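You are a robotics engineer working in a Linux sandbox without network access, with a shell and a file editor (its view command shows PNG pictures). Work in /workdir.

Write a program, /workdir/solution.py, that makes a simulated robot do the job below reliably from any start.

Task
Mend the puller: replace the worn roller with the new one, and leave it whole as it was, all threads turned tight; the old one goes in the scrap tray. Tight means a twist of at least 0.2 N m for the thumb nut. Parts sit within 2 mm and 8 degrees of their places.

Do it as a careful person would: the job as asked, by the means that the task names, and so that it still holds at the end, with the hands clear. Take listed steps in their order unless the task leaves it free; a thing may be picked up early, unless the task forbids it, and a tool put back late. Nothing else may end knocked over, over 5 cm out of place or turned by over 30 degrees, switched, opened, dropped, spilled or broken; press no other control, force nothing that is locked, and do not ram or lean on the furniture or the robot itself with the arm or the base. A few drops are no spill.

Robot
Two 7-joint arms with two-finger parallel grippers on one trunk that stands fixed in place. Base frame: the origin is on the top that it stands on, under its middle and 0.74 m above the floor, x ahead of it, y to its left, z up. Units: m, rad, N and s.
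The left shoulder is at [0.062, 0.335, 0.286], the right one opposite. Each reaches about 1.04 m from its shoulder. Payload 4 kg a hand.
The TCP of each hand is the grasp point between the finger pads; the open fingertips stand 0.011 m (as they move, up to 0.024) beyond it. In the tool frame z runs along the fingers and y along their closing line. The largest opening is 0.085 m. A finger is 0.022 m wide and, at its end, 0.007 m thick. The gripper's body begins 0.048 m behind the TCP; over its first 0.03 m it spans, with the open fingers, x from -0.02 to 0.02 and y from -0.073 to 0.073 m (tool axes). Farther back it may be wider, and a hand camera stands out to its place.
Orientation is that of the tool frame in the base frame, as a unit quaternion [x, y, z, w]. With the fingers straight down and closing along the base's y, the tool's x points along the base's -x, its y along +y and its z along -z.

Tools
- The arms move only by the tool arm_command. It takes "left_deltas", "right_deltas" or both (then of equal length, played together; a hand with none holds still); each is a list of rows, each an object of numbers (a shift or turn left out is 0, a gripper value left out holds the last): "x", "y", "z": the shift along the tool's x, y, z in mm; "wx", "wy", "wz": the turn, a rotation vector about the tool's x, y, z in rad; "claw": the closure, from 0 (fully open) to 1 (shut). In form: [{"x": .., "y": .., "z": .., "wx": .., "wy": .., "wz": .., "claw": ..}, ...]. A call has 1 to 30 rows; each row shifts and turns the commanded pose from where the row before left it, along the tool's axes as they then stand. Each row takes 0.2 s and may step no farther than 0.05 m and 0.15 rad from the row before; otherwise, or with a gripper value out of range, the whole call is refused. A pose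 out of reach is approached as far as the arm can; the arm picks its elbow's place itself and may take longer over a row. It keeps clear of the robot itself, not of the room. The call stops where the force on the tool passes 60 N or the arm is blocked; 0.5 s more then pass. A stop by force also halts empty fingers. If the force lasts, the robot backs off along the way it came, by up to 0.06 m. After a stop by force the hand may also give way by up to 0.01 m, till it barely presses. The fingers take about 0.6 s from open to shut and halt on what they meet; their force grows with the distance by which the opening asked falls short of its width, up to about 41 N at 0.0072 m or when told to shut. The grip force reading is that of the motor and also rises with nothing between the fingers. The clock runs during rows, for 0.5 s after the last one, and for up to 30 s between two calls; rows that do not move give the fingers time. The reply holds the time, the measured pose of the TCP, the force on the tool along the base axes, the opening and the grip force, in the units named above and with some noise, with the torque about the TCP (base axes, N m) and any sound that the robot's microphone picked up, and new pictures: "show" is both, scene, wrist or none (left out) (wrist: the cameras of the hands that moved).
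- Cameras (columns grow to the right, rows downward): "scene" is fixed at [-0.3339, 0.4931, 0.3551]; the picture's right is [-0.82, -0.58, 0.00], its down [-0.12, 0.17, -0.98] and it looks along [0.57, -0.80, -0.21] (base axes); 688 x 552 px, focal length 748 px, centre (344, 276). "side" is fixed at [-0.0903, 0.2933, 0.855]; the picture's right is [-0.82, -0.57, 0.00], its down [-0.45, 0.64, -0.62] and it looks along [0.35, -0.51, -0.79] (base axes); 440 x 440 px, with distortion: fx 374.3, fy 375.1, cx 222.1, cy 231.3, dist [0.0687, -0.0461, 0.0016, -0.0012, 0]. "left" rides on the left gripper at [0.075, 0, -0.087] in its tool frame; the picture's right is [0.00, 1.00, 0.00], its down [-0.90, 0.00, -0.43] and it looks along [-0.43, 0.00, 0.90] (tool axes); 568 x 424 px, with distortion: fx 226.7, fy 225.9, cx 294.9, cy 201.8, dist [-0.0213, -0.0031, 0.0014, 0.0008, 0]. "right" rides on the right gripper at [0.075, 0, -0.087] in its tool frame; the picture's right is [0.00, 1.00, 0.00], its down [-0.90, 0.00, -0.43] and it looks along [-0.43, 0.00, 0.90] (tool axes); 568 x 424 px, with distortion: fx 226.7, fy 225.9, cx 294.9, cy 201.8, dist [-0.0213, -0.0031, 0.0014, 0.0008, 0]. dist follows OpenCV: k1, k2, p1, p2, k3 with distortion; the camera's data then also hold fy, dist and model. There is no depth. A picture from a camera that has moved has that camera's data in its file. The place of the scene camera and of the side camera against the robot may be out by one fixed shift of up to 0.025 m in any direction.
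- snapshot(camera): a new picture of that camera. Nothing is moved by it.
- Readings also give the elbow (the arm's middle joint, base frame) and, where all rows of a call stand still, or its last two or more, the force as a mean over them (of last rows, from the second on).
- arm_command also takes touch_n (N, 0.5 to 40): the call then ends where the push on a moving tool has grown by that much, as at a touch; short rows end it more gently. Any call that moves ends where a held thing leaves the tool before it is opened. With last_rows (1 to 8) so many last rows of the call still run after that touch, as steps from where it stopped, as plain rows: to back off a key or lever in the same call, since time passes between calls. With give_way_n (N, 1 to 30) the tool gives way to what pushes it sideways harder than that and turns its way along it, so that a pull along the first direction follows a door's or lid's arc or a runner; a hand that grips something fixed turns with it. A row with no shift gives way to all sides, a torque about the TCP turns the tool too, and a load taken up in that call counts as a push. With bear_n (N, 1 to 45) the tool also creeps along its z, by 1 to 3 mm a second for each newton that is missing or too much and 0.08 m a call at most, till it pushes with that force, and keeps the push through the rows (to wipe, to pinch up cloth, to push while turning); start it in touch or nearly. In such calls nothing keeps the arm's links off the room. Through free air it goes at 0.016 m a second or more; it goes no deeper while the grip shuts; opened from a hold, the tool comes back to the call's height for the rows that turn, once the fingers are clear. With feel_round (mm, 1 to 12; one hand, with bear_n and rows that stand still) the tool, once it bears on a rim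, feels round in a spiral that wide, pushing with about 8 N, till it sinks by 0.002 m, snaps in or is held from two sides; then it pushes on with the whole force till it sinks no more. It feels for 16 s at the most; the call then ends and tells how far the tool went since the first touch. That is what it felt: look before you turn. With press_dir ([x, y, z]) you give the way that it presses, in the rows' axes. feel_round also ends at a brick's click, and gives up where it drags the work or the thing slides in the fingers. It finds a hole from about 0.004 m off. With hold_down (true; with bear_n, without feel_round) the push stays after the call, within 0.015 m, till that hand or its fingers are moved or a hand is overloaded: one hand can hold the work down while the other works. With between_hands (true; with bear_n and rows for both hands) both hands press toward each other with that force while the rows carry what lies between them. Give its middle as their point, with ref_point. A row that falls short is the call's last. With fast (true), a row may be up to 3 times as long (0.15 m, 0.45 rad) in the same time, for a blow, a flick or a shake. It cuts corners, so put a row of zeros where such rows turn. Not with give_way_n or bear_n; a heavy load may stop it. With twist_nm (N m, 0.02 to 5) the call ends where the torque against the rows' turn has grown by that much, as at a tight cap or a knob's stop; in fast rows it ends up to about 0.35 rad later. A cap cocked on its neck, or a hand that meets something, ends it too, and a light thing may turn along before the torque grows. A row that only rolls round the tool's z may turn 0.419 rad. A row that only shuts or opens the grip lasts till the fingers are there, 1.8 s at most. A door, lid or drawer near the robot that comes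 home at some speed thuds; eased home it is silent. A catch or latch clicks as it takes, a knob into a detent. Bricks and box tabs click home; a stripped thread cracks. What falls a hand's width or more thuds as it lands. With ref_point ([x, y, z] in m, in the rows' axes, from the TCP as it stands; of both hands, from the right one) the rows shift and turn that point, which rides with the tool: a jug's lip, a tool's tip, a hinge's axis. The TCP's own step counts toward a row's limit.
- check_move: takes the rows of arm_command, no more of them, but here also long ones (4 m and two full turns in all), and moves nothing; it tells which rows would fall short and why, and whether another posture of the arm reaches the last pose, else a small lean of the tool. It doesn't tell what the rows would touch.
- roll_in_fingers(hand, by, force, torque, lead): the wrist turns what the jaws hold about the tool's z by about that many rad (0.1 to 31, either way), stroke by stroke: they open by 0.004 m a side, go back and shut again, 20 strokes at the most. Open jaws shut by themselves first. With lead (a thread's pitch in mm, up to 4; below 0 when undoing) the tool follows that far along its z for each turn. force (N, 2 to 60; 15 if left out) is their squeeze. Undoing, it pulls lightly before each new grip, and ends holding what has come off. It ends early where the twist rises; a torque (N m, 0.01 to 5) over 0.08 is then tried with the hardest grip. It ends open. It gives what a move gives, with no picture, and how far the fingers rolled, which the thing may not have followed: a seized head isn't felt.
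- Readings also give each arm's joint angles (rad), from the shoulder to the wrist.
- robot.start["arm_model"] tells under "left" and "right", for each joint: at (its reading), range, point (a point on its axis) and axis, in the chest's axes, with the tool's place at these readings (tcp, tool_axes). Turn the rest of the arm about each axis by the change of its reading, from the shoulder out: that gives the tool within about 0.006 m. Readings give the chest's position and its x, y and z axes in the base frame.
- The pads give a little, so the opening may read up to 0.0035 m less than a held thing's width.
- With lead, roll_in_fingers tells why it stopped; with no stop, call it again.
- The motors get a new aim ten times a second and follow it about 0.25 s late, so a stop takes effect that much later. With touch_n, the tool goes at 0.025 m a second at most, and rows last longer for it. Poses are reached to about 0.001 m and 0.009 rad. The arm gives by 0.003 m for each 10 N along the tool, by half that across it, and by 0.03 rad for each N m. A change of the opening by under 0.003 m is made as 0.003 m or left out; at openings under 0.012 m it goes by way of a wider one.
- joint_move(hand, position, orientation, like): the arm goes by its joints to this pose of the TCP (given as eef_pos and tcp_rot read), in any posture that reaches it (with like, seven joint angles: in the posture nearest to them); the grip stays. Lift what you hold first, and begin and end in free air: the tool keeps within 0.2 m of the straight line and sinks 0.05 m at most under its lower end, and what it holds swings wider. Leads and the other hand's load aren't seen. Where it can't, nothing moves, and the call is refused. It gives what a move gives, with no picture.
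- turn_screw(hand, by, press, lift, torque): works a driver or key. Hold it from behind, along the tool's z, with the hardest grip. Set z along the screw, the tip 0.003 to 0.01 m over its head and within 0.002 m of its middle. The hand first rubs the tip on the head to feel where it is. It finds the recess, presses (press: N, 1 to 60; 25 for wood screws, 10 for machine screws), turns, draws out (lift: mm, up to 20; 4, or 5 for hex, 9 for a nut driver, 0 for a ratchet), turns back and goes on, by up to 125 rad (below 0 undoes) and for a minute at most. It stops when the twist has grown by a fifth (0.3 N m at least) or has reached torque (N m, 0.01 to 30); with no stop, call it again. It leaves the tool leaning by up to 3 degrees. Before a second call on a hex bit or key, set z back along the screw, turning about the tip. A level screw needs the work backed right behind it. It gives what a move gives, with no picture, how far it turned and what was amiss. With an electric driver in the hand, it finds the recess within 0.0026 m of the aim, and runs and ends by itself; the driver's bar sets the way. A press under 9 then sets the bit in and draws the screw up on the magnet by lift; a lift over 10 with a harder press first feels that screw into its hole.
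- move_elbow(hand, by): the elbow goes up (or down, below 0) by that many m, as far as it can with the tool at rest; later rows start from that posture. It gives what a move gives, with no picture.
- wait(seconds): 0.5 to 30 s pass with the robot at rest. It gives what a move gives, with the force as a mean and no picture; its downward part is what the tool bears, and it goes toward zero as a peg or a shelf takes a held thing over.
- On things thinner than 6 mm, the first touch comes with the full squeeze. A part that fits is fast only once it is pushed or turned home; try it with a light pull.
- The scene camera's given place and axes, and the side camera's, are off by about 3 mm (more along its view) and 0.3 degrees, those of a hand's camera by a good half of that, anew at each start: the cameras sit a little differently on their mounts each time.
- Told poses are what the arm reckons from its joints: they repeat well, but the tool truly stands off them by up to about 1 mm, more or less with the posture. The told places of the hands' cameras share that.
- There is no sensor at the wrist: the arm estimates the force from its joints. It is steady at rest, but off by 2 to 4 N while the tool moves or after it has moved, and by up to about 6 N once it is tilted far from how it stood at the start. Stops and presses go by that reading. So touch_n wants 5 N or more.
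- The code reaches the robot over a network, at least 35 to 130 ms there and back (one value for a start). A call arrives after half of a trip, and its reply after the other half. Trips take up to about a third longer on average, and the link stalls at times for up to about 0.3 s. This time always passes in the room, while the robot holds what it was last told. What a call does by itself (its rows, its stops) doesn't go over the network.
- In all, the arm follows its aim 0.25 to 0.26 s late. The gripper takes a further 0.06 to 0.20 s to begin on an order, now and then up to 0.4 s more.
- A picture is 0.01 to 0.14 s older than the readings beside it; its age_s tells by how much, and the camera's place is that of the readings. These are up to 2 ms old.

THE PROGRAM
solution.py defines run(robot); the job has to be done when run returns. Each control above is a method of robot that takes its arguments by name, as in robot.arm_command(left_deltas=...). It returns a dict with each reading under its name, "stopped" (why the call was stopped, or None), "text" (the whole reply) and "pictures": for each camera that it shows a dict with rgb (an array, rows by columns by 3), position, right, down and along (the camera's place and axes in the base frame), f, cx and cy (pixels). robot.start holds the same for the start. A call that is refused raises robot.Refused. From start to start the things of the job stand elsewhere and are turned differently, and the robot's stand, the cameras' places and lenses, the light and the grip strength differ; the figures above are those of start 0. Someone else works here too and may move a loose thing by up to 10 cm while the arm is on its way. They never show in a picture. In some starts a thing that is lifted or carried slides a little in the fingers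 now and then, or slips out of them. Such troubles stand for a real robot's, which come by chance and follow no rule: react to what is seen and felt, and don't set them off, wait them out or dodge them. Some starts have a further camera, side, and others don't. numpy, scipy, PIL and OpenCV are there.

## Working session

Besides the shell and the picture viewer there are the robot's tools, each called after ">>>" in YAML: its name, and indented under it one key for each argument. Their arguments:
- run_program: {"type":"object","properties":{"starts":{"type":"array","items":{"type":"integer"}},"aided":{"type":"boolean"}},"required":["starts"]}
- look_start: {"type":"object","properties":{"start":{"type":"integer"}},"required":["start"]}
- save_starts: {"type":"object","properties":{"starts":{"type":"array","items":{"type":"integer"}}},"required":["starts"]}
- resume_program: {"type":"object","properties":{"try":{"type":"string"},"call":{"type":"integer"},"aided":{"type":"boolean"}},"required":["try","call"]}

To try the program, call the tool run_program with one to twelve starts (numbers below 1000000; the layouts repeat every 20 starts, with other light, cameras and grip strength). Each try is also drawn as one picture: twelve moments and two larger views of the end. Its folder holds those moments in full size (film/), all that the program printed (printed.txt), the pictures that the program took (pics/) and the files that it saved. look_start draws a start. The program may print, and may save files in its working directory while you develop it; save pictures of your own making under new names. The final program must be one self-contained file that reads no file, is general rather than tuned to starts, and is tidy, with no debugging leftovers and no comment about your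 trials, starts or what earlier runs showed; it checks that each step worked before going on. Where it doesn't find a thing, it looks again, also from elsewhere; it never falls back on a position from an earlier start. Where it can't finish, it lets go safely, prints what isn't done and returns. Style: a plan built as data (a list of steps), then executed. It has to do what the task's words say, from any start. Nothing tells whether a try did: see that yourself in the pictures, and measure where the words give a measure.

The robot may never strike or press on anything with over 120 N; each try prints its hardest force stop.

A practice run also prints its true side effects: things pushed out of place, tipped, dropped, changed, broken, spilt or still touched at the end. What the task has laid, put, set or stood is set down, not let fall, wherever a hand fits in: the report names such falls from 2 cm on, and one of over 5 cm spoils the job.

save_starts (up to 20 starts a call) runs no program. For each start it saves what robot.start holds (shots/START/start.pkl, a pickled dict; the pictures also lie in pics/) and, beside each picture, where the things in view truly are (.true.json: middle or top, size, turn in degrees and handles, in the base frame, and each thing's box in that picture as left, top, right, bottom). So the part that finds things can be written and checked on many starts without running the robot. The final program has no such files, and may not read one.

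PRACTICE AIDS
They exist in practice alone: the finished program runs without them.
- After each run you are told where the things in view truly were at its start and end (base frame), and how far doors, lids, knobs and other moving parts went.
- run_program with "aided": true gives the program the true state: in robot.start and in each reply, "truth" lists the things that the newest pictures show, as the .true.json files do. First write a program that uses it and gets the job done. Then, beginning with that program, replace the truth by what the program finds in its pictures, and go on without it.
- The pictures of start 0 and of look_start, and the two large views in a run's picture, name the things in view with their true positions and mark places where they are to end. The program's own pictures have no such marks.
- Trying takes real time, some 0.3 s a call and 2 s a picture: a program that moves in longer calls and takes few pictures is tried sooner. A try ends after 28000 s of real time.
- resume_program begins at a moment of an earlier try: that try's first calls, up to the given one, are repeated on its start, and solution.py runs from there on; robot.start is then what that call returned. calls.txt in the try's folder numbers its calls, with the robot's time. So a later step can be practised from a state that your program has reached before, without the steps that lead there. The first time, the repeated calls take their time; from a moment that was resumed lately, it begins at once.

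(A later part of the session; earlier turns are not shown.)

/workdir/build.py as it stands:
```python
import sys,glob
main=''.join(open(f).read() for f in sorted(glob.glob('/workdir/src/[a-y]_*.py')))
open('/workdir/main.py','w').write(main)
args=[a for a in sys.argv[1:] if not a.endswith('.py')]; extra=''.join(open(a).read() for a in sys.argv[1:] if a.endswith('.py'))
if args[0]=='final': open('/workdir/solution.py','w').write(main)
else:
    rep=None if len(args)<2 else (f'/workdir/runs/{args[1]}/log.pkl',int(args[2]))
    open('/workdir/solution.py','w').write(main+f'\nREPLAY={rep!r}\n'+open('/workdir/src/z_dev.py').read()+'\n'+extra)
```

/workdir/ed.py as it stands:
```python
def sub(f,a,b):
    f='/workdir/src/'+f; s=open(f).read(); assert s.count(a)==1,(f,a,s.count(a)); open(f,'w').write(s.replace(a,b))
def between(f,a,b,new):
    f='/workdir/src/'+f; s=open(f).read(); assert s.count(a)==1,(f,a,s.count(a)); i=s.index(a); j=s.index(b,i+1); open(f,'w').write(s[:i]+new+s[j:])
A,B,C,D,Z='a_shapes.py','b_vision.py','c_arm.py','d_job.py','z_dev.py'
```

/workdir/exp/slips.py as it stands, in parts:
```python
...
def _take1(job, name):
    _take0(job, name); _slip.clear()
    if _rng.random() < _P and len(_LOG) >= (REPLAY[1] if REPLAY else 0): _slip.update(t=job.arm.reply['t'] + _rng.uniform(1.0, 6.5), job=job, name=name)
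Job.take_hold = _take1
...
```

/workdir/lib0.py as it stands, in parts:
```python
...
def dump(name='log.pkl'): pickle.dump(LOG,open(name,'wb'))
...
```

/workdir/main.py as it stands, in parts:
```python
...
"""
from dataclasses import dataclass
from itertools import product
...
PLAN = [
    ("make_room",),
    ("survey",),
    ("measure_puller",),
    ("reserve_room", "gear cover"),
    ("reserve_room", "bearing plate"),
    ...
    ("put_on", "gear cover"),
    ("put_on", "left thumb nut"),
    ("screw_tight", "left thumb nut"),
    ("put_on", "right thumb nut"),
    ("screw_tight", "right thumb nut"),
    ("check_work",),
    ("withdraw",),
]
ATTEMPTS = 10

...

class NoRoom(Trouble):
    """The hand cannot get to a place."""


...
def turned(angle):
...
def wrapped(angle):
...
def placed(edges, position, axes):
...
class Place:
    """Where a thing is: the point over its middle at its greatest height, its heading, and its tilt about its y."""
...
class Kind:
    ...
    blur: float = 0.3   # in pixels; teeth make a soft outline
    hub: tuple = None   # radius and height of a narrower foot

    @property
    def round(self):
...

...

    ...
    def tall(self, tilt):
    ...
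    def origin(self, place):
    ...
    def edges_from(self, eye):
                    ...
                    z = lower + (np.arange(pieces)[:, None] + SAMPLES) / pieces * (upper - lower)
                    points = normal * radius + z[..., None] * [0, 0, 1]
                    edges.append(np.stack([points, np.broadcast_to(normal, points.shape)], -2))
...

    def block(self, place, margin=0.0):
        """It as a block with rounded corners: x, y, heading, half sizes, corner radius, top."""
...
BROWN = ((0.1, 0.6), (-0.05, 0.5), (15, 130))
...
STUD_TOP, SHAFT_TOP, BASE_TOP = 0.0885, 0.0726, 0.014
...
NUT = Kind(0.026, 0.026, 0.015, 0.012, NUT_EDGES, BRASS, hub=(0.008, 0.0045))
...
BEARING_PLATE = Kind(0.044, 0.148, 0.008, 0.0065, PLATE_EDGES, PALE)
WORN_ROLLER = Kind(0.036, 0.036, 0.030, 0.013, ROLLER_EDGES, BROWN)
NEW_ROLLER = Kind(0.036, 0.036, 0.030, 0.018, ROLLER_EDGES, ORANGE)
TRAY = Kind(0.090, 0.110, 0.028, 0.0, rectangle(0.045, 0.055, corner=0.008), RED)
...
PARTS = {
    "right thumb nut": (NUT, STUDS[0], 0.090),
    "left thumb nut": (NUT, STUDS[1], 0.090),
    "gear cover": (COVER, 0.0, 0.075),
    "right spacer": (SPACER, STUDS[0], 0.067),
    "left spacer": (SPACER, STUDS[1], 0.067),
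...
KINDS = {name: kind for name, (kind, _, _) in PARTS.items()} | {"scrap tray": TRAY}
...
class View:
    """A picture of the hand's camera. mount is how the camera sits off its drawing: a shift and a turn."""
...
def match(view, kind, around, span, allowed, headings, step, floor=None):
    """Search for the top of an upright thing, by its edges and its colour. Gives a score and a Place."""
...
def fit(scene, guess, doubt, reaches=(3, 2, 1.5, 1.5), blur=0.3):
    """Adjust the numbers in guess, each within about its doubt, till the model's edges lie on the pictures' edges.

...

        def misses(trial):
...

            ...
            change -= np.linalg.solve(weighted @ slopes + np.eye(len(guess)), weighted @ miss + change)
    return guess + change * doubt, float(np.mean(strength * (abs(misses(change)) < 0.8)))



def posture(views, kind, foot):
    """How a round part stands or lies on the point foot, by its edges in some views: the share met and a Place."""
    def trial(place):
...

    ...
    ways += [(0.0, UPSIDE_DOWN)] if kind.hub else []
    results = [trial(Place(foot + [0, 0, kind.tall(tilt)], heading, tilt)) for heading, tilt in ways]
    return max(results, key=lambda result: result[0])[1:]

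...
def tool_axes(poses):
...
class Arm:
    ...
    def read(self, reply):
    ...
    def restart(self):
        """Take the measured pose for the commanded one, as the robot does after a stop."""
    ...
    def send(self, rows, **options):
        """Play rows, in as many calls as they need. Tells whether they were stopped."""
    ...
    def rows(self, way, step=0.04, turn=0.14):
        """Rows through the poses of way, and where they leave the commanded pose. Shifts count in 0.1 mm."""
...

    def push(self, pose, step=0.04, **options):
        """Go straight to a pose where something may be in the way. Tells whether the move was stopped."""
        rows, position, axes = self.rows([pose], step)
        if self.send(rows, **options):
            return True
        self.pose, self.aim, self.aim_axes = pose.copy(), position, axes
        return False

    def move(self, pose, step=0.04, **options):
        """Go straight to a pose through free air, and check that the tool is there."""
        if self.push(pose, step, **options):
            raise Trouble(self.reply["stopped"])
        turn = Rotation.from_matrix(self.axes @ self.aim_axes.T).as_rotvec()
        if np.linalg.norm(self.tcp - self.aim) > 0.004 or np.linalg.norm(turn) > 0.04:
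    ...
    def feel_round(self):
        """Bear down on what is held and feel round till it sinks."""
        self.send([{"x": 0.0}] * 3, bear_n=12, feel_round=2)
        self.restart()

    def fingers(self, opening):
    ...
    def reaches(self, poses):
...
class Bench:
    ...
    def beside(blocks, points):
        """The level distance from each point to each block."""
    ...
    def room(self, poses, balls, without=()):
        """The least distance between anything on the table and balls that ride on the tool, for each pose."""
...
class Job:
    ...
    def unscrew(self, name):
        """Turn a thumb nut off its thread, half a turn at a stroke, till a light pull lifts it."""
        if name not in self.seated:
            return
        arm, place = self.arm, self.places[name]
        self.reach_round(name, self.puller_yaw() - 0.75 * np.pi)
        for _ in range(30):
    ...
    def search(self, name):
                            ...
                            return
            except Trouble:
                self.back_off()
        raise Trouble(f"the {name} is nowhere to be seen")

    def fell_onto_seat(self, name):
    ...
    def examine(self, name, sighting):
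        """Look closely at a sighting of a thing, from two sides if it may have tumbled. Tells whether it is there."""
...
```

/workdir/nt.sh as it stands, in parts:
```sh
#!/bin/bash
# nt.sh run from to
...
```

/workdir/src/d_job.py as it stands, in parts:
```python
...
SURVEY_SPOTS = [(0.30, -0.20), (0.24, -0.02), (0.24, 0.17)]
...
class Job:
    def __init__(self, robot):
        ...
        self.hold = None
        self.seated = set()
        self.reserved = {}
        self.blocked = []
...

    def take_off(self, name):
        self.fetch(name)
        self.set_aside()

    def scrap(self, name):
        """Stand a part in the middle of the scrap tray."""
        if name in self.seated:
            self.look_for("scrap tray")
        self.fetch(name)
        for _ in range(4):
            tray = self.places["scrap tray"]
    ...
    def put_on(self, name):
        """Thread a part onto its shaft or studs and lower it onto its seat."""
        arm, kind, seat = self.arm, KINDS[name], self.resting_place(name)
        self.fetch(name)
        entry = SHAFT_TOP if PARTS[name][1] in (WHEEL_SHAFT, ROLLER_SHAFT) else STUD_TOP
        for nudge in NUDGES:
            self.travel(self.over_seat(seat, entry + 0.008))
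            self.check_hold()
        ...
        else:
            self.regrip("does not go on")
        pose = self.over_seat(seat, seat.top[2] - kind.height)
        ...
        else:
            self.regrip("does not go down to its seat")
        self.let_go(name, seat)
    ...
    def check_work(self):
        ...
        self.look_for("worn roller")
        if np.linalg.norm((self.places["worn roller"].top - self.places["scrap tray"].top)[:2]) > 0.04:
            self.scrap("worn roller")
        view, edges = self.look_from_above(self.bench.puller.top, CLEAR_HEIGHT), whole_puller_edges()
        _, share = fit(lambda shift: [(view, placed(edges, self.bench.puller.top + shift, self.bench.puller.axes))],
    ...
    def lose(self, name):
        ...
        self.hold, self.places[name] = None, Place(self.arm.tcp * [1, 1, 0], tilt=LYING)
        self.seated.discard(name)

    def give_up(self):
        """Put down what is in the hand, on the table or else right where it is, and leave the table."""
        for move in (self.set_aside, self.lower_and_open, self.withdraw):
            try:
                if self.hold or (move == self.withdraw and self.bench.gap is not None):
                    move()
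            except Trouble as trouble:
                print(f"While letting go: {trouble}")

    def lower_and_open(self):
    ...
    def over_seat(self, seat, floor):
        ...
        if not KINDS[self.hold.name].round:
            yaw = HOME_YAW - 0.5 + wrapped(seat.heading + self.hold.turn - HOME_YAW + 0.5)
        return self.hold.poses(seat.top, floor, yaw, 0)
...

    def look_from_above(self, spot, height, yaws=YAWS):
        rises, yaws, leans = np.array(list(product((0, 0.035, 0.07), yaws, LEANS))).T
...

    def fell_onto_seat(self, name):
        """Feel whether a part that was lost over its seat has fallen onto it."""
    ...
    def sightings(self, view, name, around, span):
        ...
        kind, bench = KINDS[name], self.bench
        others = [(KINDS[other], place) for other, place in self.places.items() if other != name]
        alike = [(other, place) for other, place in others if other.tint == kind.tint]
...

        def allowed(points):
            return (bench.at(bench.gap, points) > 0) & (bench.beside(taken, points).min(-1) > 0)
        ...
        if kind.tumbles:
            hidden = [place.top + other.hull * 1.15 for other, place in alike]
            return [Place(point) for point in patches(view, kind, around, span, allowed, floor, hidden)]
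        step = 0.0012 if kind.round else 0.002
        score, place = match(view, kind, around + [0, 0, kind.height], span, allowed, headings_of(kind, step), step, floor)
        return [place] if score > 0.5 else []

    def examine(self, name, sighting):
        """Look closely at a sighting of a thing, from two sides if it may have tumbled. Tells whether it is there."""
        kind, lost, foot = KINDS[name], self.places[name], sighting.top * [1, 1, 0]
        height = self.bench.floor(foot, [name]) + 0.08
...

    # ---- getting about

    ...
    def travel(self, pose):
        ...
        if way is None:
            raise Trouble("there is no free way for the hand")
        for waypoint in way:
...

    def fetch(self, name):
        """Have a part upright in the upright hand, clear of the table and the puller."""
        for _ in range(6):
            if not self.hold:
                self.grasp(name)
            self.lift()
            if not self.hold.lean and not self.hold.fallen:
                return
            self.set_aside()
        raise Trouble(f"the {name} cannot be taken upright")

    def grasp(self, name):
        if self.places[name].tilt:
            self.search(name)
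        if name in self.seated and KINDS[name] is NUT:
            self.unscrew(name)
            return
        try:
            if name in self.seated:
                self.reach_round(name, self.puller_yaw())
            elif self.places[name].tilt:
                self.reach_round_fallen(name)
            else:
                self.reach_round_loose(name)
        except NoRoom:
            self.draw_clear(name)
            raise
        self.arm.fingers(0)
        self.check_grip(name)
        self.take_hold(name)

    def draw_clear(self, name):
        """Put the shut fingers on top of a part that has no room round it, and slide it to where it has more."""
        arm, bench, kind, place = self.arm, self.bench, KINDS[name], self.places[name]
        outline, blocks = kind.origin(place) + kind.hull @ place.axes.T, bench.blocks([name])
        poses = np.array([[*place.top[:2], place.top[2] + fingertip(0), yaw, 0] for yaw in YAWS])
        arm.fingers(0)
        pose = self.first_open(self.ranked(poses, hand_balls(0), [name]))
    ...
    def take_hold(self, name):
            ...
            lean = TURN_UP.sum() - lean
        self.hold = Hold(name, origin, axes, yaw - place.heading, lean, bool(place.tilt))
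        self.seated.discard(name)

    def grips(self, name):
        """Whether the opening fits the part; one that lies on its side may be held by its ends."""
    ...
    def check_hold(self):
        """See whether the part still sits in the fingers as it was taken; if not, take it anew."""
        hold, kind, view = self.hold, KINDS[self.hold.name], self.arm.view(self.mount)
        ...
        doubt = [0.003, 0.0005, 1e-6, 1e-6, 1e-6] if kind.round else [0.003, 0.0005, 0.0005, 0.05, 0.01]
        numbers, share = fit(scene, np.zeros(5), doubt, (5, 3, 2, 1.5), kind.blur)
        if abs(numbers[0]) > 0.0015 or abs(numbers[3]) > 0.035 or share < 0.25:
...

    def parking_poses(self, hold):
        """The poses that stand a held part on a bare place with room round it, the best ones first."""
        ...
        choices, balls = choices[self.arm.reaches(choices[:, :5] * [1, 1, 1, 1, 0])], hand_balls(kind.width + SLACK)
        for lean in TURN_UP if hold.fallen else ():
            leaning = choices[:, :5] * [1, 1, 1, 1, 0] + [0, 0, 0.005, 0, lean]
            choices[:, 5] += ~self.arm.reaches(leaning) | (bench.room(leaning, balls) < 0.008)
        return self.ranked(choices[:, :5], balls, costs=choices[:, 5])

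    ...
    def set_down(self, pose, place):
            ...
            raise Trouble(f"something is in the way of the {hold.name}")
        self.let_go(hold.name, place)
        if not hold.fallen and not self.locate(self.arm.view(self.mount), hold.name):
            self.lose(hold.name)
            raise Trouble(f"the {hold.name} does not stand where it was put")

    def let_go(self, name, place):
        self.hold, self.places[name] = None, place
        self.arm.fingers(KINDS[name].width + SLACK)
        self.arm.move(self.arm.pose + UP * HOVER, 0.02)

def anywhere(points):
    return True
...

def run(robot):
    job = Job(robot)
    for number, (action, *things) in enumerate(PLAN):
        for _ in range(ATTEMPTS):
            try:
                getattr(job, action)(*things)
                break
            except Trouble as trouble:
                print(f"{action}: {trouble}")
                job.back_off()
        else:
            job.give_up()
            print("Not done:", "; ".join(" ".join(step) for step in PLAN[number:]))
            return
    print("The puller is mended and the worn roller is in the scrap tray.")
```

View /workdir/v/pic.png

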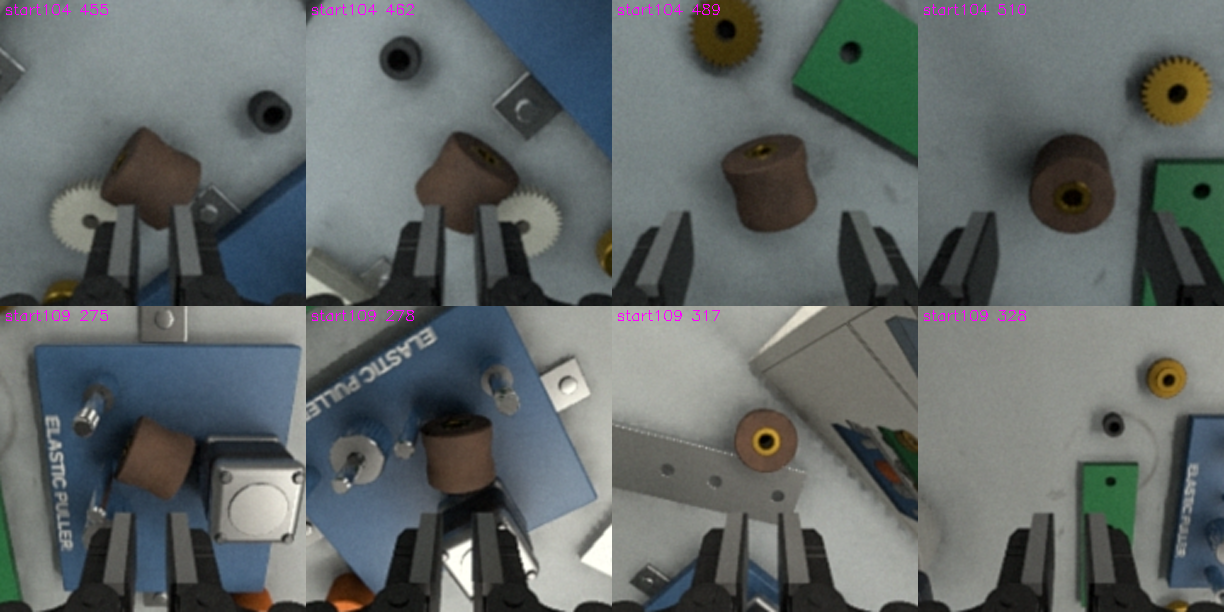

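```bash
cd /workdir && cat > dataset.py <<'E'
"""examine() cases and hold checks from the notes and logs of dev runs"""
import sys,glob,re,pickle,numpy as np,cv2
from pic import load
def nums(s): return np.array([float(x) for x in re.findall(r'-?\d+\.?\d*(?:e[-+]?\d+)?',s)])
def key(name): return {'new roller':'roller'}.get(name,name.replace('left ','').replace('right ',''))
cases=[]; holds=[]
for d in sorted(sum([glob.glob(f'/workdir/runs/{a}*') for a in sys.argv[1:]],[])):
    run=d.split('/')[-1]; log=load(run)['log']; mount=(0,None); sight=[]; hold=None
    def shot(n): r=log[n-1][2]; return dict(pic=r['pictures']['right'],tcp=np.array(r['right_eef_pos']),n=n)
    def truth(n,name,p):
        for i in list(range(n-1,max(n-8,0),-1))+list(range(n,min(n+6,len(log)))):
            ts=[t for t in log[i][2].get('truth') or [] if t['name']==key(name) and np.linalg.norm(np.array(t['centre'][:2])-p[:2])<0.03]
            if ts: return min(ts,key=lambda t:np.linalg.norm(np.array(t['centre'][:2])-p[:2]))
    for l in open(d+'/notes.txt'):
        m=re.match(r'\[(\d+) t\d+\] +(\w+) (.*)',l)
        if not m: continue
        n,w,x=int(m[1]),m[2],m[3]
        if w=='fit':
            v=nums(x)
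            if len(v)==10 and v[0]>mount[0]: mount=(v[0],v[4:]/1000)
            if len(v)==6 and hold: holds.append(dict(run=run,mount=mount[1],view=shot(n),old=v,truth=truth(n,hold[0],np.array(log[n-1][2]['right_eef_pos'])),name=hold[0],origin=hold[1],n0=hold[2]))
        if w=='hold': hold=(x.split(' [')[0],nums(x.split('[')[1].split(']')[0])/1000,n)
        if w=='sightings': sight=(n,x.split(' [')[0],nums(x)[:3]/1000)
        if w=='posture':
            v=nums(x.split('[(')[0])
            cases.append(dict(run=run,name=sight[1],mount=mount[1],views=[shot(sight[0]),shot(n)],seen=sight[2],old=v,truth=truth(n,sight[1],sight[2])))
pickle.dump((cases,holds),open('/workdir/cases.pkl','wb')); print(len(cases),len(holds))
E
python3 dataset.py 018 019 && cat > t_cases.py <<'E'
import pickle,sys,time,numpy as np,cv2,main as M
from multiprocessing import Pool
np.set_printoptions(suppress=True,precision=1,linewidth=200)
cases,holds=pickle.load(open('cases.pkl','rb'))
def view(s,mount): return M.View(dict(s['pic'],rgb=cv2.imdecode(s['pic']['rgb'],1)),s['tcp'],mount)
def floor_of(c):
    k=M.KINDS[c['name']]; return round(c['seen'][2]-(k.width+k.height)/4,3)
def judge(c,share,place):
    t=c['truth']; k=M.KINDS[c['name']]
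    if t is None: return 'none',0
    err=np.linalg.norm(place.top[:2]-t['centre'][:2])*1000; h=t['centre'][2]-floor_of(c)
    lying=t['tilt']>45 or (k.hub and h>0.0115)
    return ('ok' if err<3 and bool(lying)==(place.tilt==M.LYING) else 'BAD')+(' L' if lying else ' U')+f" t{t['tilt']} h{h*1000:.0f}",err
def one(c):
    k=M.KINDS[c['name']]; vs=[view(s,c['mount']) for s in c['views']]
    return M.posture(vs,k,np.array([*c['seen'][:2],floor_of(c)]))
if __name__=='__main__':
    seen=set(); cs=[]
    for c in cases:
        kk=(c['run'],c['name'],tuple(np.round(c['seen'][:2]/0.006)))
        if kk not in seen: seen.add(kk); cs.append(c)
    t0=time.time(); R=Pool(2).map(one,cs); good=[]; none=[]
    for c,(share,place) in zip(cs,R):
        j,err=judge(c,share,place)
        if j=='none': none.append(round(share,2))
        elif j.startswith('ok') and share>0.55 and place.tilt!=M.UPSIDE_DOWN: good.append(round(share,2))
        else: print(c['run'][-12:],c['views'][1]['n'],c['name'],j,'err %.1f share %.2f tilt %.0f'%(err,share,np.degrees(place.tilt)),'start off',(c['seen'][:2]-c['truth']['centre'][:2])*1000)
    print(len(good),'good',sorted(good)[:6]); print('false',sorted(none)[::-1][:12],len(none),'%.0fs'%(time.time()-t0))
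E
timeout 550 python3 t_cases.py
```

```text
197 44
018_start60 352 right thumb nut BAD U t0 h11 err 8.9 share 0.45 tilt 90 start off [-3.6 11.2]
018_start60 426 right thumb nut BAD U t0 h11 err 3.1 share 0.55 tilt 90 start off [-1.6  0.2]
018_start60 609 right thumb nut BAD U t0 h11 err 5.4 share 0.43 tilt 90 start off [-3.5  9. ]
019_start100 136 left thumb nut ok L t44 h12 err 0.7 share 0.51 tilt 90 start off [-3.4 -3.8]
019_start101 96 right thumb nut BAD L t180 h8 err 0.5 share 0.58 tilt 180 start off [4. 2.]
019_start101 275 right thumb nut BAD L t180 h8 err 0.8 share 0.60 tilt 180 start off [0.9 4.1]
019_start101 299 right thumb nut BAD L t180 h8 err 0.3 share 0.64 tilt 180 start off [0.5 3.8]
019_start102 477 new roller BAD L t180 h15 err 0.3 share 0.78 tilt 0 start off [0. 4.]
019_start103 281 worn roller BAD U t0 h15 err 7.1 share 0.28 tilt 90 start off [0.8 8.5]
019_start103 292 worn roller BAD U t0 h15 err 12.0 share 0.21 tilt 90 start off [ 0.8 13.5]
019_start104 462 worn roller ok L t90 h18 err 1.0 share 0.46 tilt 90 start off [3.  0.8]
019_start104 489 worn roller ok L t90 h18 err 0.7 share 0.52 tilt 90 start off [0. 2.]
019_start105 110 left thumb nut BAD L t180 h8 err 0.8 share 0.73 tilt 180 start off [0.3 1. ]
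019_start105 134 left thumb nut BAD U t0 h8 err 6.7 share 0.43 tilt 90 start off [-0.8  9.7]
019_start105 788 right thumb nut BAD L t180 h8 err 6.8 share 0.48 tilt 90 start off [1.4 8.1]
019_start105 812 right thumb nut BAD L t180 h8 err 0.2 share 0.78 tilt 180 start off [0. 3.]
019_start106 280 new roller BAD U t0 h15 err 4.7 share 0.37 tilt 90 start off [-0.8  7.4]
019_start106 718 left spacer BAD L t180 h7 err 0.8 share 0.91 tilt 0 start off [-2.  -0.4]
019_start107 79 right thumb nut ok L t0 h15 err 2.0 share 0.46 tilt 90 start off [-0.8 -0.6]
019_start107 102 right thumb nut BAD U t0 h7 err 9.2 share 0.42 tilt 90 start off [ 2.2 -9. ]
019_start107 192 right thumb nut BAD L t0 h68 err 25.3 share 0.31 tilt 90 start off [ 14.2 -25. ]
019_start107 270 right thumb nut BAD L t0 h68 err 25.0 share 0.34 tilt 90 start off [ 12.2 -25. ]
019_start107 580 right thumb nut BAD L t0 h68 err 29.2 share 0.36 tilt 0 start off [26.  5.]
019_start108 71 right thumb nut BAD L t180 h8 err 2.1 share 0.75 tilt 180 start off [-1.8  2.7]
019_start108 95 right thumb nut ok U t22 h10 err 2.0 share 0.54 tilt 0 start off [0.2 1.4]
019_start108 443 worn roller BAD U t0 h15 err 4.2 share 0.32 tilt 90 start off [0.2 6.9]
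019_start108 553 worn roller BAD U t0 h15 err 5.6 share 0.32 tilt 90 start off [0.2 7.9]
019_start108 619 worn roller BAD U t0 h15 err 11.5 share 0.29 tilt 90 start off [ 0.2 13.9]
019_start109 111 left thumb nut BAD L t180 h8 err 1.5 share 0.59 tilt 0 start off [-5.   1.4]
52 good [0.59, 0.59, 0.62, 0.63, 0.63, 0.65]
false [0.92, 0.7, 0.68, 0.61, 0.52, 0.5, 0.49, 0.46, 0.44, 0.41, 0.41, 0.4] 24 26s
```

```bash
cd /workdir && cat > /tmp/e.py <<'E'
import sys; sys.path.insert(0,'/workdir')
from ed import *
sub(B,'''    results = [trial(Place(foot + [0, 0, kind.tall(tilt)], heading, tilt)) for heading, tilt in ways]
''','''    starts = [foot] + [foot + 0.007 * turned(angle)[:, 0] for angle in np.arange(6) * np.pi / 3]
    results = [trial(Place(start + [0, 0, kind.tall(tilt)], heading, tilt))
               for start, (heading, tilt) in product(starts, ways)]
''')
s=open('/workdir/t_cases.py').read()
s=s.replace("lying=t['tilt']>45 or (k.hub and h>0.0115)","lying=45<t['tilt']<135 or (k.hub and h>0.0115); flip=bool(k.hub) and t['tilt']>135")
s=s.replace("bool(lying)==(place.tilt==M.LYING)","bool(lying)==(place.tilt==M.LYING) and flip==(place.tilt==M.UPSIDE_DOWN)").replace(" and place.tilt!=M.UPSIDE_DOWN","")
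s=s.replace("none.append(round(share,2))","none.append((round(share,2),c['run'][-3:],c['views'][1]['n'],c['name'][-6:],(c['seen']*1000).round().tolist()))")
open('/workdir/t_cases.py','w').write(s)
E
python3 /tmp/e.py; python3 build.py dev; timeout 550 python3 t_cases.py
```

```text
018_start60 352 right thumb nut ok U t0 h11 err 0.5 share 0.50 tilt 0 start off [-3.6 11.2]
018_start60 426 right thumb nut BAD U t0 h11 err 3.1 share 0.57 tilt 90 start off [-1.6  0.2]
019_start100 136 left thumb nut BAD L t44 h12 err 4.0 share 0.56 tilt 90 start off [-3.4 -3.8]
019_start103 292 worn roller BAD U t0 h15 err 24.7 share 0.30 tilt 90 start off [ 0.8 13.5]
019_start104 462 worn roller ok L t90 h18 err 1.0 share 0.49 tilt 90 start off [3.  0.8]
019_start104 489 worn roller ok L t90 h18 err 1.1 share 0.54 tilt 90 start off [0. 2.]
019_start107 79 right thumb nut BAD L t0 h15 err 4.2 share 0.47 tilt 90 start off [-0.8 -0.6]
019_start107 192 right thumb nut BAD L t0 h68 err 20.9 share 0.38 tilt 90 start off [ 14.2 -25. ]
019_start107 270 right thumb nut BAD L t0 h68 err 25.8 share 0.37 tilt 90 start off [ 12.2 -25. ]
019_start107 580 right thumb nut BAD L t0 h68 err 23.6 share 0.41 tilt 90 start off [26.  5.]
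019_start108 95 right thumb nut ok U t22 h10 err 2.0 share 0.54 tilt 0 start off [0.2 1.4]
019_start108 619 worn roller BAD U t0 h15 err 5.6 share 0.31 tilt 90 start off [ 0.2 13.9]
69 good [0.58, 0.59, 0.6, 0.6, 0.62, 0.64]
false [(0.92, '109', 162, 'spacer', [317.0, -112.0, 7.0]), (0.72, '104', 513, 'roller', [91.0, 122.0, 16.0]), (0.7, '109', 211, 'l gear', [354.0, -20.0, 23.0]), (0.68, '109', 297, 'roller', [325.0, 71.0, 30.0]), (0.61, '109', 371, 'roller', [460.0, 138.0, 16.0]), (0.61, '109', 278, 'roller', [316.0, 49.0, 30.0]), (0.6, '102', 666, 'mb nut', [219.0, 60.0, 24.0]), (0.52, '102', 652, 'mb nut', [219.0, 60.0, 24.0]), (0.5, 't60', 799, 'mb nut', [293.0, 320.0, 10.0]), (0.48, '107', 72, 'mb nut', [300.0, -68.0, 10.0]), (0.45, 't60', 395, 'mb nut', [299.0, 313.0, 10.0]), (0.44, 't60', 856, 'mb nut', [104.0, -257.0, 10.0])] 24 185s
```

```bash
cd /workdir && python3 dataset.py 014 017 018 019 && cat > t_hold.py <<'E'
from t_cases import *
from scipy.spatial.transform import Rotation
def one(h):
    kind=M.KINDS[h['name']]
    if not kind.round: return None
    v=view(h['view'],h['mount']); ax=M.tool_axes([0,0,0,0,0]).T
    def scene(n): return [(v,M.placed(M.placed(kind.edges,h['origin']+n[:3],ax),v.tcp,v.tool))]
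    return [M.fit(scene,[s,0,0,0,0],[0.003,0.0005,1e-6,1e-6,1e-6],(5,3,2,1.5),kind.blur) for s in (0,0.003,0.006,0.009)]
R=Pool(2).map(one,holds); n=0
for h,r in zip(holds,R):
    if r is None: continue
    best=max(r,key=lambda x:x[1]); t=h['truth']; k=M.KINDS[h['name']]
    slide=t and (h['view']['tcp'][2]-t['centre'][2]-h['origin'][2]-k.height/2)*1000
    if abs(best[0][0])>0.0012 or best[1]<0.33 or (slide and abs(slide)>2): print(h['run'][-12:],h['view']['n'],h['name'],'slide',slide and round(slide,1),t and t['tilt'],[(round(x[0][0]*1000,1),round(x[1],2)) for x in r])
    else: n+=1
print(n,'plain')
E
python3 t_hold.py | sed 's/np.float64//g'
```

```text
198 238
014_start58 557 right thumb nut slide -5.6 90 [((0.6), 0.44), ((1.5), 0.4), ((5.6), 0.33), ((8.6), 0.33)]
014_start58 561 right thumb nut slide -5.4 90 [((0.5), 0.54), ((2.5), 0.42), ((5.8), 0.32), ((8.6), 0.34)]
014_start58 566 right thumb nut slide -5.1 90 [((0.7), 0.51), ((1.3), 0.38), ((6.2), 0.34), ((8.8), 0.36)]
014_start58 571 right thumb nut slide -5.0 90 [((0.6), 0.42), ((2.5), 0.36), ((6.3), 0.33), ((8.8), 0.39)]
014_start58 576 right thumb nut slide -5.5 90 [((0.5), 0.5), ((1.7), 0.44), ((4.6), 0.38), ((9.6), 0.34)]
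019_start102 347 new roller slide 9.7 67 [((-1.0), 0.34), ((3.0), 0.33), ((6.0), 0.3), ((10.1), 0.24)]
019_start102 351 new roller slide 8.6 67 [((-0.1), 0.37), ((3.3), 0.19), ((5.5), 0.26), ((10.7), 0.33)]
019_start102 355 new roller slide 8.9 66 [((-1.9), 0.33), ((3.0), 0.22), ((5.2), 0.29), ((10.4), 0.35)]
019_start102 359 new roller slide 8.6 66 [((-1.5), 0.29), ((4.7), 0.29), ((6.5), 0.35), ((9.1), 0.42)]
019_start102 368 new roller slide 7.1 72 [((-1.2), 0.24), ((4.0), 0.41), ((7.2), 0.33), ((10.6), 0.37)]
019_start105 648 left thumb nut slide 2.9 1 [((2.3), 0.61), ((2.5), 0.71), ((3.1), 0.59), ((10.4), 0.42)]
019_start106 448 new roller slide 5.5 0 [((0.0), 0.28), ((3.0), 0.4), ((5.4), 0.26), ((7.6), 0.35)]
019_start106 463 new roller slide 5.3 2 [((-0.0), 0.26), ((3.2), 0.4), ((4.5), 0.35), ((7.7), 0.29)]
019_start106 477 new roller slide 5.6 1 [((0.3), 0.26), ((2.9), 0.43), ((5.1), 0.29), ((8.2), 0.28)]
019_start106 491 new roller slide 5.0 1 [((1.0), 0.37), ((3.0), 0.41), ((5.1), 0.28), ((8.0), 0.3)]
019_start106 505 new roller slide 4.8 0 [((2.6), 0.42), ((2.7), 0.44), ((5.7), 0.37), ((8.3), 0.32)]
019_start106 821 left thumb nut slide 10.2 0 [((-0.6), 0.33), ((5.0), 0.34), ((6.8), 0.26), ((8.3), 0.57)]
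019_start106 825 left thumb nut slide 10.7 0 [((-0.7), 0.33), ((4.7), 0.33), ((8.1), 0.45), ((8.3), 0.54)]
019_start106 830 left thumb nut slide 10.4 0 [((-0.6), 0.32), ((4.6), 0.32), ((8.3), 0.57), ((8.4), 0.57)]
019_start106 917 right thumb nut slide 3.6 0 [((2.5), 0.54), ((2.5), 0.54), ((6.8), 0.33), ((10.4), 0.41)]
106 plain
```

```bash
cd /workdir && cp -r src src_019 && cat > /tmp/e.py <<'E'
import sys; sys.path.insert(0,'/workdir')
from ed import *
# plan and troubles
sub(A,'''    ("put_on", "left thumb nut"),
    ("screw_tight", "left thumb nut"),
    ("put_on", "right thumb nut"),
    ("screw_tight", "right thumb nut"),
''','''    ("put_on", "left thumb nut"),
    ("put_on", "right thumb nut"),
    ("screw_tight", "left thumb nut"),
    ("screw_tight", "right thumb nut"),
''')
between(A,"ATTEMPTS = 10","class NoRoom",'''ATTEMPTS, ALL_ATTEMPTS = 12, 80     # how often one step, and all steps together, may fail


class Trouble(Exception):
    """A step cannot go on as planned. detour holds the steps to take before it is tried again."""
    detour = ()


class NotSeen(Trouble):
    """A thing is nowhere to be seen."""


''')
sub(A,'''    hub: tuple = None   # radius and height of a narrower foot
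''','''    hub: tuple = None   # radius and height of a narrower foot
    waist: float = 0.0  # how deep it is worn round its middle
''')
sub(A,"points = normal * radius + z[..., None] * [0, 0, 1]",'''worn = self.waist * np.sin(np.pi * z / self.height) ** 2
                    points = normal * (radius - worn[..., None]) + z[..., None] * [0, 0, 1]''')
sub(A,"ROLLER_EDGES, BROWN)","ROLLER_EDGES, BROWN, waist=0.002)")
sub(B,"(abs(misses(change)) < 0.8)))\n\n\n\n","(abs(misses(change)) < 0.8)))\n\n\n")
# arm: the commanded pose after a touch
between(C,"    def push(self, pose","    def move(self",'''    def push(self, pose, step=0.04, **options):
        """Go straight to a pose where something may be in the way. Tells whether the move was stopped."""
        start, (rows, position, axes) = self.pose, self.rows([pose], step)
        stopped = self.send(rows, **options)
        if not stopped:
            self.pose, self.aim, self.aim_axes = pose.copy(), position, axes
        elif "row's line" in self.reply["stopped"]:
            way = (pose - start)[:3]
            left = (position - self.tcp) @ way / (way @ way) * way
            self.pose, self.aim, self.aim_axes = pose - [*left, 0, 0], position - left, axes
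        return stopped

''')
sub(C,'''        self.send([{"x": 0.0}] * 3, bear_n=12, feel_round=2)
        self.restart()
''','''        if not self.send([{"x": 0.0}] * 3, bear_n=12, feel_round=2):
            self.pose[:3], self.aim = self.tcp, self.tcp.copy()
''')
# job
sub(D,'''        self.seated = set()
''','''        self.seated, self.parked = set(), set()
''')
sub(D,'''    def take_off(self, name):
        self.fetch(name)
        self.set_aside()
''','''    def take_off(self, name):
        """Stand a part on the table."""
        if name not in self.parked:
            self.fetch(name)
            self.set_aside()
''')
sub(D,'''        """Stand a part in the middle of the scrap tray."""
        if name in self.seated:
            self.look_for("scrap tray")
        self.fetch(name)
''','''        """Set a part down in the middle of the scrap tray. One that lies in there out of reach may stay."""
        if not self.hold:
            self.look_for("scrap tray")
            try:
                self.grasp(name)
            except NoRoom:
                if self.in_tray(name):
                    return
                raise
        self.lift()
''')
sub(D,'''        arm, kind, seat = self.arm, KINDS[name], self.resting_place(name)
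        self.fetch(name)
''','''        arm, kind, seat = self.arm, KINDS[name], self.resting_place(name)
        if self.hold:
            self.set_aside()
        self.fetch(name)
''')
sub(D,'''self.regrip("does not go on")''','''raise Trouble(f"the {name} does not go on")''')
sub(D,'''self.regrip("does not go down to its seat")''','''raise Trouble(f"the {name} does not go down to its seat")''')
sub(D,'''        if np.linalg.norm((self.places["worn roller"].top - self.places["scrap tray"].top)[:2]) > 0.04:
''','''        if not self.in_tray("worn roller"):
''')
sub(D,"self.look_from_above(self.bench.puller.top, CLEAR_HEIGHT)","self.look_at(self.bench.puller.top, CLEAR_HEIGHT)")
sub(D,'''        self.seated.discard(name)

    def give_up(self):''','''        self.seated.discard(name)
        self.parked.discard(name)

    def dig_out(self, name):
        """The steps that take off what is over the puller's base, fetch a part from there and build up again."""
        over = [other for other in PARTS if other in self.seated and "roller" not in other]
        steps = [("reserve_room", other) for other in over if not KINDS[other].round]
        steps += [("take_off", other) for other in [*over, name]]
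        return steps + [("put_on", other) for other in reversed(over) if "new roller" in self.seated]

    def give_up(self):''')
between(D,"    def look_from_above(self","    def fell_onto_seat",'''    def look_at(self, spot, distance, yaws=YAWS):
        """A view of a spot from above, with the fingertips beside the line of sight."""
        further, yaws, leans = np.array(list(product((0, 0.035, 0.07), yaws, LEANS))).T
        poses = np.stack(np.broadcast_arrays(*spot, yaws, leans), -1)
        axes = tool_axes(poses)
        poses[:, :3] -= 0.025 * axes[..., 0] + (distance + further[:, None]) * axes[..., 2]
        poses = self.ranked(poses, self.balls() + [0, 0, 0, 0.008], costs=5 * further, rise=0)
        self.travel(self.first_open(poses, rise=0))
        return self.arm.view(self.mount)

    def look_for(self, name):
        if self.places[name].tilt or not self.locate(self.look_at(self.places[name].top, 0.11), name):
            self.search(name)

    def in_tray(self, name):
        return self.bench.beside(np.array([TRAY.block(self.places["scrap tray"])]), self.places[name].top)[0] < -0.01

    def search(self, name):
        """Look for a thing that is not where it was: there, round about, and then all over the table."""
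        if name in PARTS and self.fell_onto_seat(name):
            return
        last, examined = self.places[name].top * [1, 1, 0], []
        for x, y, height in [*last + SEARCH_STEPS, *((*spot, SURVEY_HEIGHT) for spot in SURVEY_SPOTS + FURTHER_SPOTS)]:
            spot = np.array([x, y, 0])
            with suppress(NoRoom):
                for point in self.sightings(self.look_at(spot, height), name, spot, 0.25)[:3]:
                    if all(np.linalg.norm(point.top - other.top) > 0.015 for other in examined):
                        examined.append(point)
                        if self.examine(name, point):
                            return
        raise NotSeen(f"the {name} is nowhere to be seen")

''')
sub(A,"from dataclasses import dataclass","from contextlib import suppress\nfrom dataclasses import dataclass")
between(D,"        others = [(KINDS[other], place)","        def allowed(points):",'''        others = {other: place for other, place in self.places.items() if other != name}
        alike = [other for other in others if KINDS[other].tint == kind.tint]
        loose = [other for other in others if KINDS[other].round and other not in self.seated]
        taken = np.array(bench.robot + [KINDS[other].block(others[other]) for other in alike + loose])

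''')
sub(D,"hidden = [place.top + other.hull * 1.15 for other, place in alike]","hidden = [others[other].top + KINDS[other].hull * 1.15 for other in alike]")
sub(D,'''        score, place = match(view, kind, around + [0, 0, kind.height], span, allowed, headings_of(kind, step), step, floor)
''','''        around = around * [1, 1, 0] + [0, 0, kind.height]
        score, place = match(view, kind, around, span, allowed, headings_of(kind, step), step, floor)
''')
between(D,"        kind, lost, foot = KINDS[name], self.places[name], sighting","    # ---- getting about",'''        kind, lost = KINDS[name], self.places[name]
        if not kind.tumbles:
            view = self.look_at(sighting.top, 0.11)
            self.places[name] = sighting
            if self.locate(view, name):
                return True
            self.places[name] = lost
            return False
        views = [self.look_at(sighting.top, 0.07)]
        for seen in self.sightings(views[0], name, sighting.top, 0.025)[:1]:
            views.append(self.look_at(seen.top, 0.07, YAWS[np.cos(YAWS - self.arm.pose[3]) < 0.3]))
            share, place = posture(views, kind, np.array([*seen.top[:2], self.bench.floor(seen.top, [name])]))
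            if share > 0.48:
                self.places[name] = place
                return True
        return False

''')
sub(D,'''            raise Trouble("there is no free way for the hand")''','''            raise NoRoom("there is no free way for the hand")''')
between(D,"    def fetch(self, name):","    def draw_clear",'''    def fetch(self, name):
        """Have a part upright in the upright hand, clear of the table and the puller."""
        for _ in range(6):
            if not self.hold:
                self.grasp(name)
            self.lift()
            if not self.hold.lean and not self.hold.fallen:
                return
            self.set_aside()
        raise Trouble(f"the {name} cannot be taken upright")

    def grasp(self, name):
        """Find a part and shut the fingers on it. Where that fails, make it easier for the next attempt."""
        try:
            if self.places[name].tilt:
                self.search(name)
            if name in self.seated and KINDS[name] is NUT:
                self.unscrew(name)
                return
            if name in self.seated:
                self.reach_round(name, self.puller_yaw())
            elif self.places[name].tilt:
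                self.reach_round_fallen(name)
            else:
                self.reach_round_loose(name)
        except (NotSeen, NoRoom) as trouble:
            seen, on_base = isinstance(trouble, NoRoom), self.bench.floor(self.places[name].top, [name]) == BASE_TOP
            if "bearing plate" in self.seated and (on_base or not seen):
                trouble.detour = self.dig_out(name)
            elif seen and name not in self.seated and not (name == "worn roller" and self.in_tray(name)):
                self.draw_clear(name)
            raise
        self.arm.fingers(0)
        self.check_grip(name)
        self.take_hold(name)

''')
sub(D,'''        outline, blocks = kind.origin(place) + kind.hull @ place.axes.T, bench.blocks([name])
''','''        outline, blocks = kind.origin(place) + kind.hull @ place.axes.T, bench.blocks([name])
        blocks = blocks[blocks[:, 6] > outline[:, 2].min() + 0.002]
''')
sub(D,'''        self.hold = Hold(name, origin, axes, yaw - place.heading, lean, bool(place.tilt))
        self.seated.discard(name)
''','''        self.hold = Hold(name, origin, axes, yaw - place.heading, lean, bool(place.tilt))
        self.seated.discard(name)
        self.parked.discard(name)
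''')
between(D,'''        numbers, share = fit(scene, np.zeros(5), doubt''',"    def parking_poses",'''        fits = [fit(scene, [slide, 0, 0, 0, 0], doubt, (5, 3, 2, 1.5), kind.blur) for slide in (0, 0.003, 0.006, 0.009)]
        numbers, share = max(fits, key=lambda result: result[1])
        if abs(numbers[0]) > 0.0015 or abs(numbers[3]) > 0.035 or share < 0.25:
            raise Trouble(f"the {hold.name} has slid in the fingers")

''')
sub(D,'''See whether the part still sits in the fingers as it was taken; if not, take it anew.''','''See that the part still sits in the fingers as it was taken.''')
between(D,"        for lean in TURN_UP if hold.fallen else ():","        return self.ranked(choices[:, :5]",'''        if hold.fallen:
            turnable = False
            for flip, lean in zip((0, np.pi), TURN_UP):
                grasps = choices[:, :5].copy()
                grasps[:, 2:] = np.stack(np.broadcast_arrays(0.025, handy(grasps[:, 3] - hold.turn + flip), lean), -1)
                turnable = turnable | self.arm.reaches(grasps) & (bench.room(grasps, balls) > 0.008)
            choices[:, 5] += ~turnable
''')
sub(D,"yaw = HOME_YAW - 0.5 + wrapped(seat.heading + self.hold.turn - HOME_YAW + 0.5)","yaw = handy(seat.heading + self.hold.turn)")
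sub(D,'''def anywhere(points):''','''def handy(yaw):
    """The same yaw within the turn that the wrist can make."""
    return YAWS.mean() + wrapped(yaw - YAWS.mean())


def anywhere(points):''')
sub(D,'''        self.let_go(hold.name, place)
        if not hold.fallen and not self.locate(self.arm.view(self.mount), hold.name):
            self.lose(hold.name)
            raise Trouble(f"the {hold.name} does not stand where it was put")
''','''        self.let_go(hold.name, place)
        if hold.fallen:
            return
        if not self.locate(self.arm.view(self.mount), hold.name):
            self.lose(hold.name)
            raise Trouble(f"the {hold.name} does not stand where it was put")
        self.parked.add(hold.name)
''')
s=open('/workdir/src/d_job.py').read(); s=s[:s.index("def run(robot):")]+'''def run(robot):
    job, steps, failures, all_failures = Job(robot), list(PLAN), 0, 0
    while steps and failures < ATTEMPTS and all_failures < ALL_ATTEMPTS:
        action, *things = steps[0]
        try:
            getattr(job, action)(*things)
            steps, failures = steps[1:], 0
        except Trouble as trouble:
            print(f"{action}: {trouble}")
            steps, failures, all_failures = [*trouble.detour, *steps], failures + 1, all_failures + 1
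            job.back_off()
    if steps:
        job.give_up()
        print("Not done:", "; ".join(" ".join(step) for step in steps))
    else:
        print("The puller is mended and the worn roller is in the scrap tray.")
'''
open('/workdir/src/d_job.py','w').write(s)
E
python3 /tmp/e.py && grep -n "look_from_above\|regrip" src/*.py; sed -i "s/_rng = np.random.default_rng(.*/_rng = None/; s/    _take0(job, name); _slip.clear()/    global _rng\n    _rng = _rng or np.random.default_rng(int(job.arm.robot.start['pictures']['right']['rgb'].sum()) + 1)\n    _take0(job, name); _slip.clear()/; s/ and len(_LOG) >= (REPLAY\[1\] if REPLAY else 0)//" exp/slips.py && python3 build.py dev exp/slips.py && head -9 exp/slips.py && timeout 550 python3 mock.py 0 11 15 16 && python3 t_cases.py | grep "worn\|good"
```

```text
_rng = None
_P = 0.3; _slip = {}
_take0 = Job.take_hold
def _take1(job, name):
    global _rng
    _rng = _rng or np.random.default_rng(int(job.arm.robot.start['pictures']['right']['rgb'].sum()) + 1)
    _take0(job, name); _slip.clear()
    if _rng.random() < _P: _slip.update(t=job.arm.reply['t'] + _rng.uniform(1.0, 6.5), job=job, name=name)
Job.take_hold = _take1
0 ok 4s choices [2202, 1610, 443, 354, 834, 442, 429, 357, 258, 1093] roller [[-90.0, 0.0], [-45.0, 10.0], [-90.0, -30.0], [-45.0, -30.0], [-15.0, 0.0]] zmax 0.16
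11 ok 5s choices [3017, 1222, 906, 827, 2377, 809, 767, 653, 451, 940] roller [[-90.0, 0.0], [-30.0, 5.0], [-90.0, -20.0], [-45.0, -20.0], [-15.0, 0.0]] zmax 0.16
15 ok 4s choices [646, 304, 205, 158, 348, 110, 106, 68, 17, 6] roller [[-90.0, 0.0], [-105.0, -5.0], [-105.0, -5.0], [-180.0, -5.0], [-195.0, 0.0]] zmax 0.23
16 ok 3s choices [1618, 430, 270, 258, 870, 254, 235, 210, 46, 338] roller [[-90.0, 0.0], [-90.0, 0.0], [-15.0, 0.0]] zmax 0.16
019_start103 292 worn roller BAD U t0 h15 err 5.7 share 0.27 tilt 90 start off [ 0.8 13.5]
019_start104 462 worn roller ok L t90 h18 err 0.4 share 0.50 tilt 90 start off [3.  0.8]
019_start108 619 worn roller BAD U t0 h15 err 6.3 share 0.33 tilt 90 start off [ 0.2 13.9]
71 good [0.56, 0.58, 0.59, 0.6, 0.6, 0.62]
```

```bash
cd /workdir && cat > /tmp/e.py <<'E'
import sys; sys.path.insert(0,'/workdir')
from ed import *
sub(A,"from contextlib import suppress\n","")
sub(D,"            with suppress(NoRoom):\n","            try:\n")
sub(D,'''                            return
        raise NotSeen''','''                            return
            except Trouble:
                self.back_off()
        raise NotSeen''')
between(D,"            seen, on_base = isinstance(trouble","        self.arm.fingers(0)\n        self.check_grip(name)\n        self.take_hold",'''            if name not in self.seated:
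                self.make_way(name, trouble)
            raise
''')
sub(D,'''    def dig_out(self, name):
        """The steps that take off what is over the puller's base, fetch a part from there and build up again."""
        over = [other for other in PARTS if other in self.seated and "roller" not in other]
        steps = [("reserve_room", other) for other in over if not KINDS[other].round]
        steps += [("take_off", other) for other in [*over, name]]
        return steps + [("put_on", other) for other in reversed(over) if "new roller" in self.seated]
''','''    def make_way(self, name, trouble):
        """Get at a part that is out of sight or reach: take off what is over the puller's base, or slide it clear."""
        over = [other for other in PARTS if other in self.seated and "roller" not in other]
        if over and (isinstance(trouble, NotSeen) or self.bench.floor(self.places[name].top, [name]) == BASE_TOP):
            trouble.detour = [("reserve_room", other) for other in over if not KINDS[other].round]
            trouble.detour += [("take_off", other) for other in [*over, name]]
            trouble.detour += [("put_on", other) for other in reversed(over) if "new roller" in self.seated]
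        elif isinstance(trouble, NoRoom) and not (name == "worn roller" and self.in_tray(name)):
            self.draw_clear(name)
''')
E
python3 /tmp/e.py; python3 build.py dev exp/slips.py; python3 - <<'E'
from pic import *
log=load('019_start106')['log']; print(log[450][2]['stopped'])
E
python3 mock.py 0
```

```text
stopped in row 14 (right hand): the force on the tool changed by as much as was asked; the commanded pose now lies on the row's line, as far along as the tool got
0 ok 5s choices [2202, 1610, 443, 354, 834, 442, 429, 357, 258, 1093] roller [[-90.0, 0.0], [-45.0, 10.0], [-90.0, -30.0], [-45.0, -30.0], [-15.0, 0.0]] zmax 0.16
```

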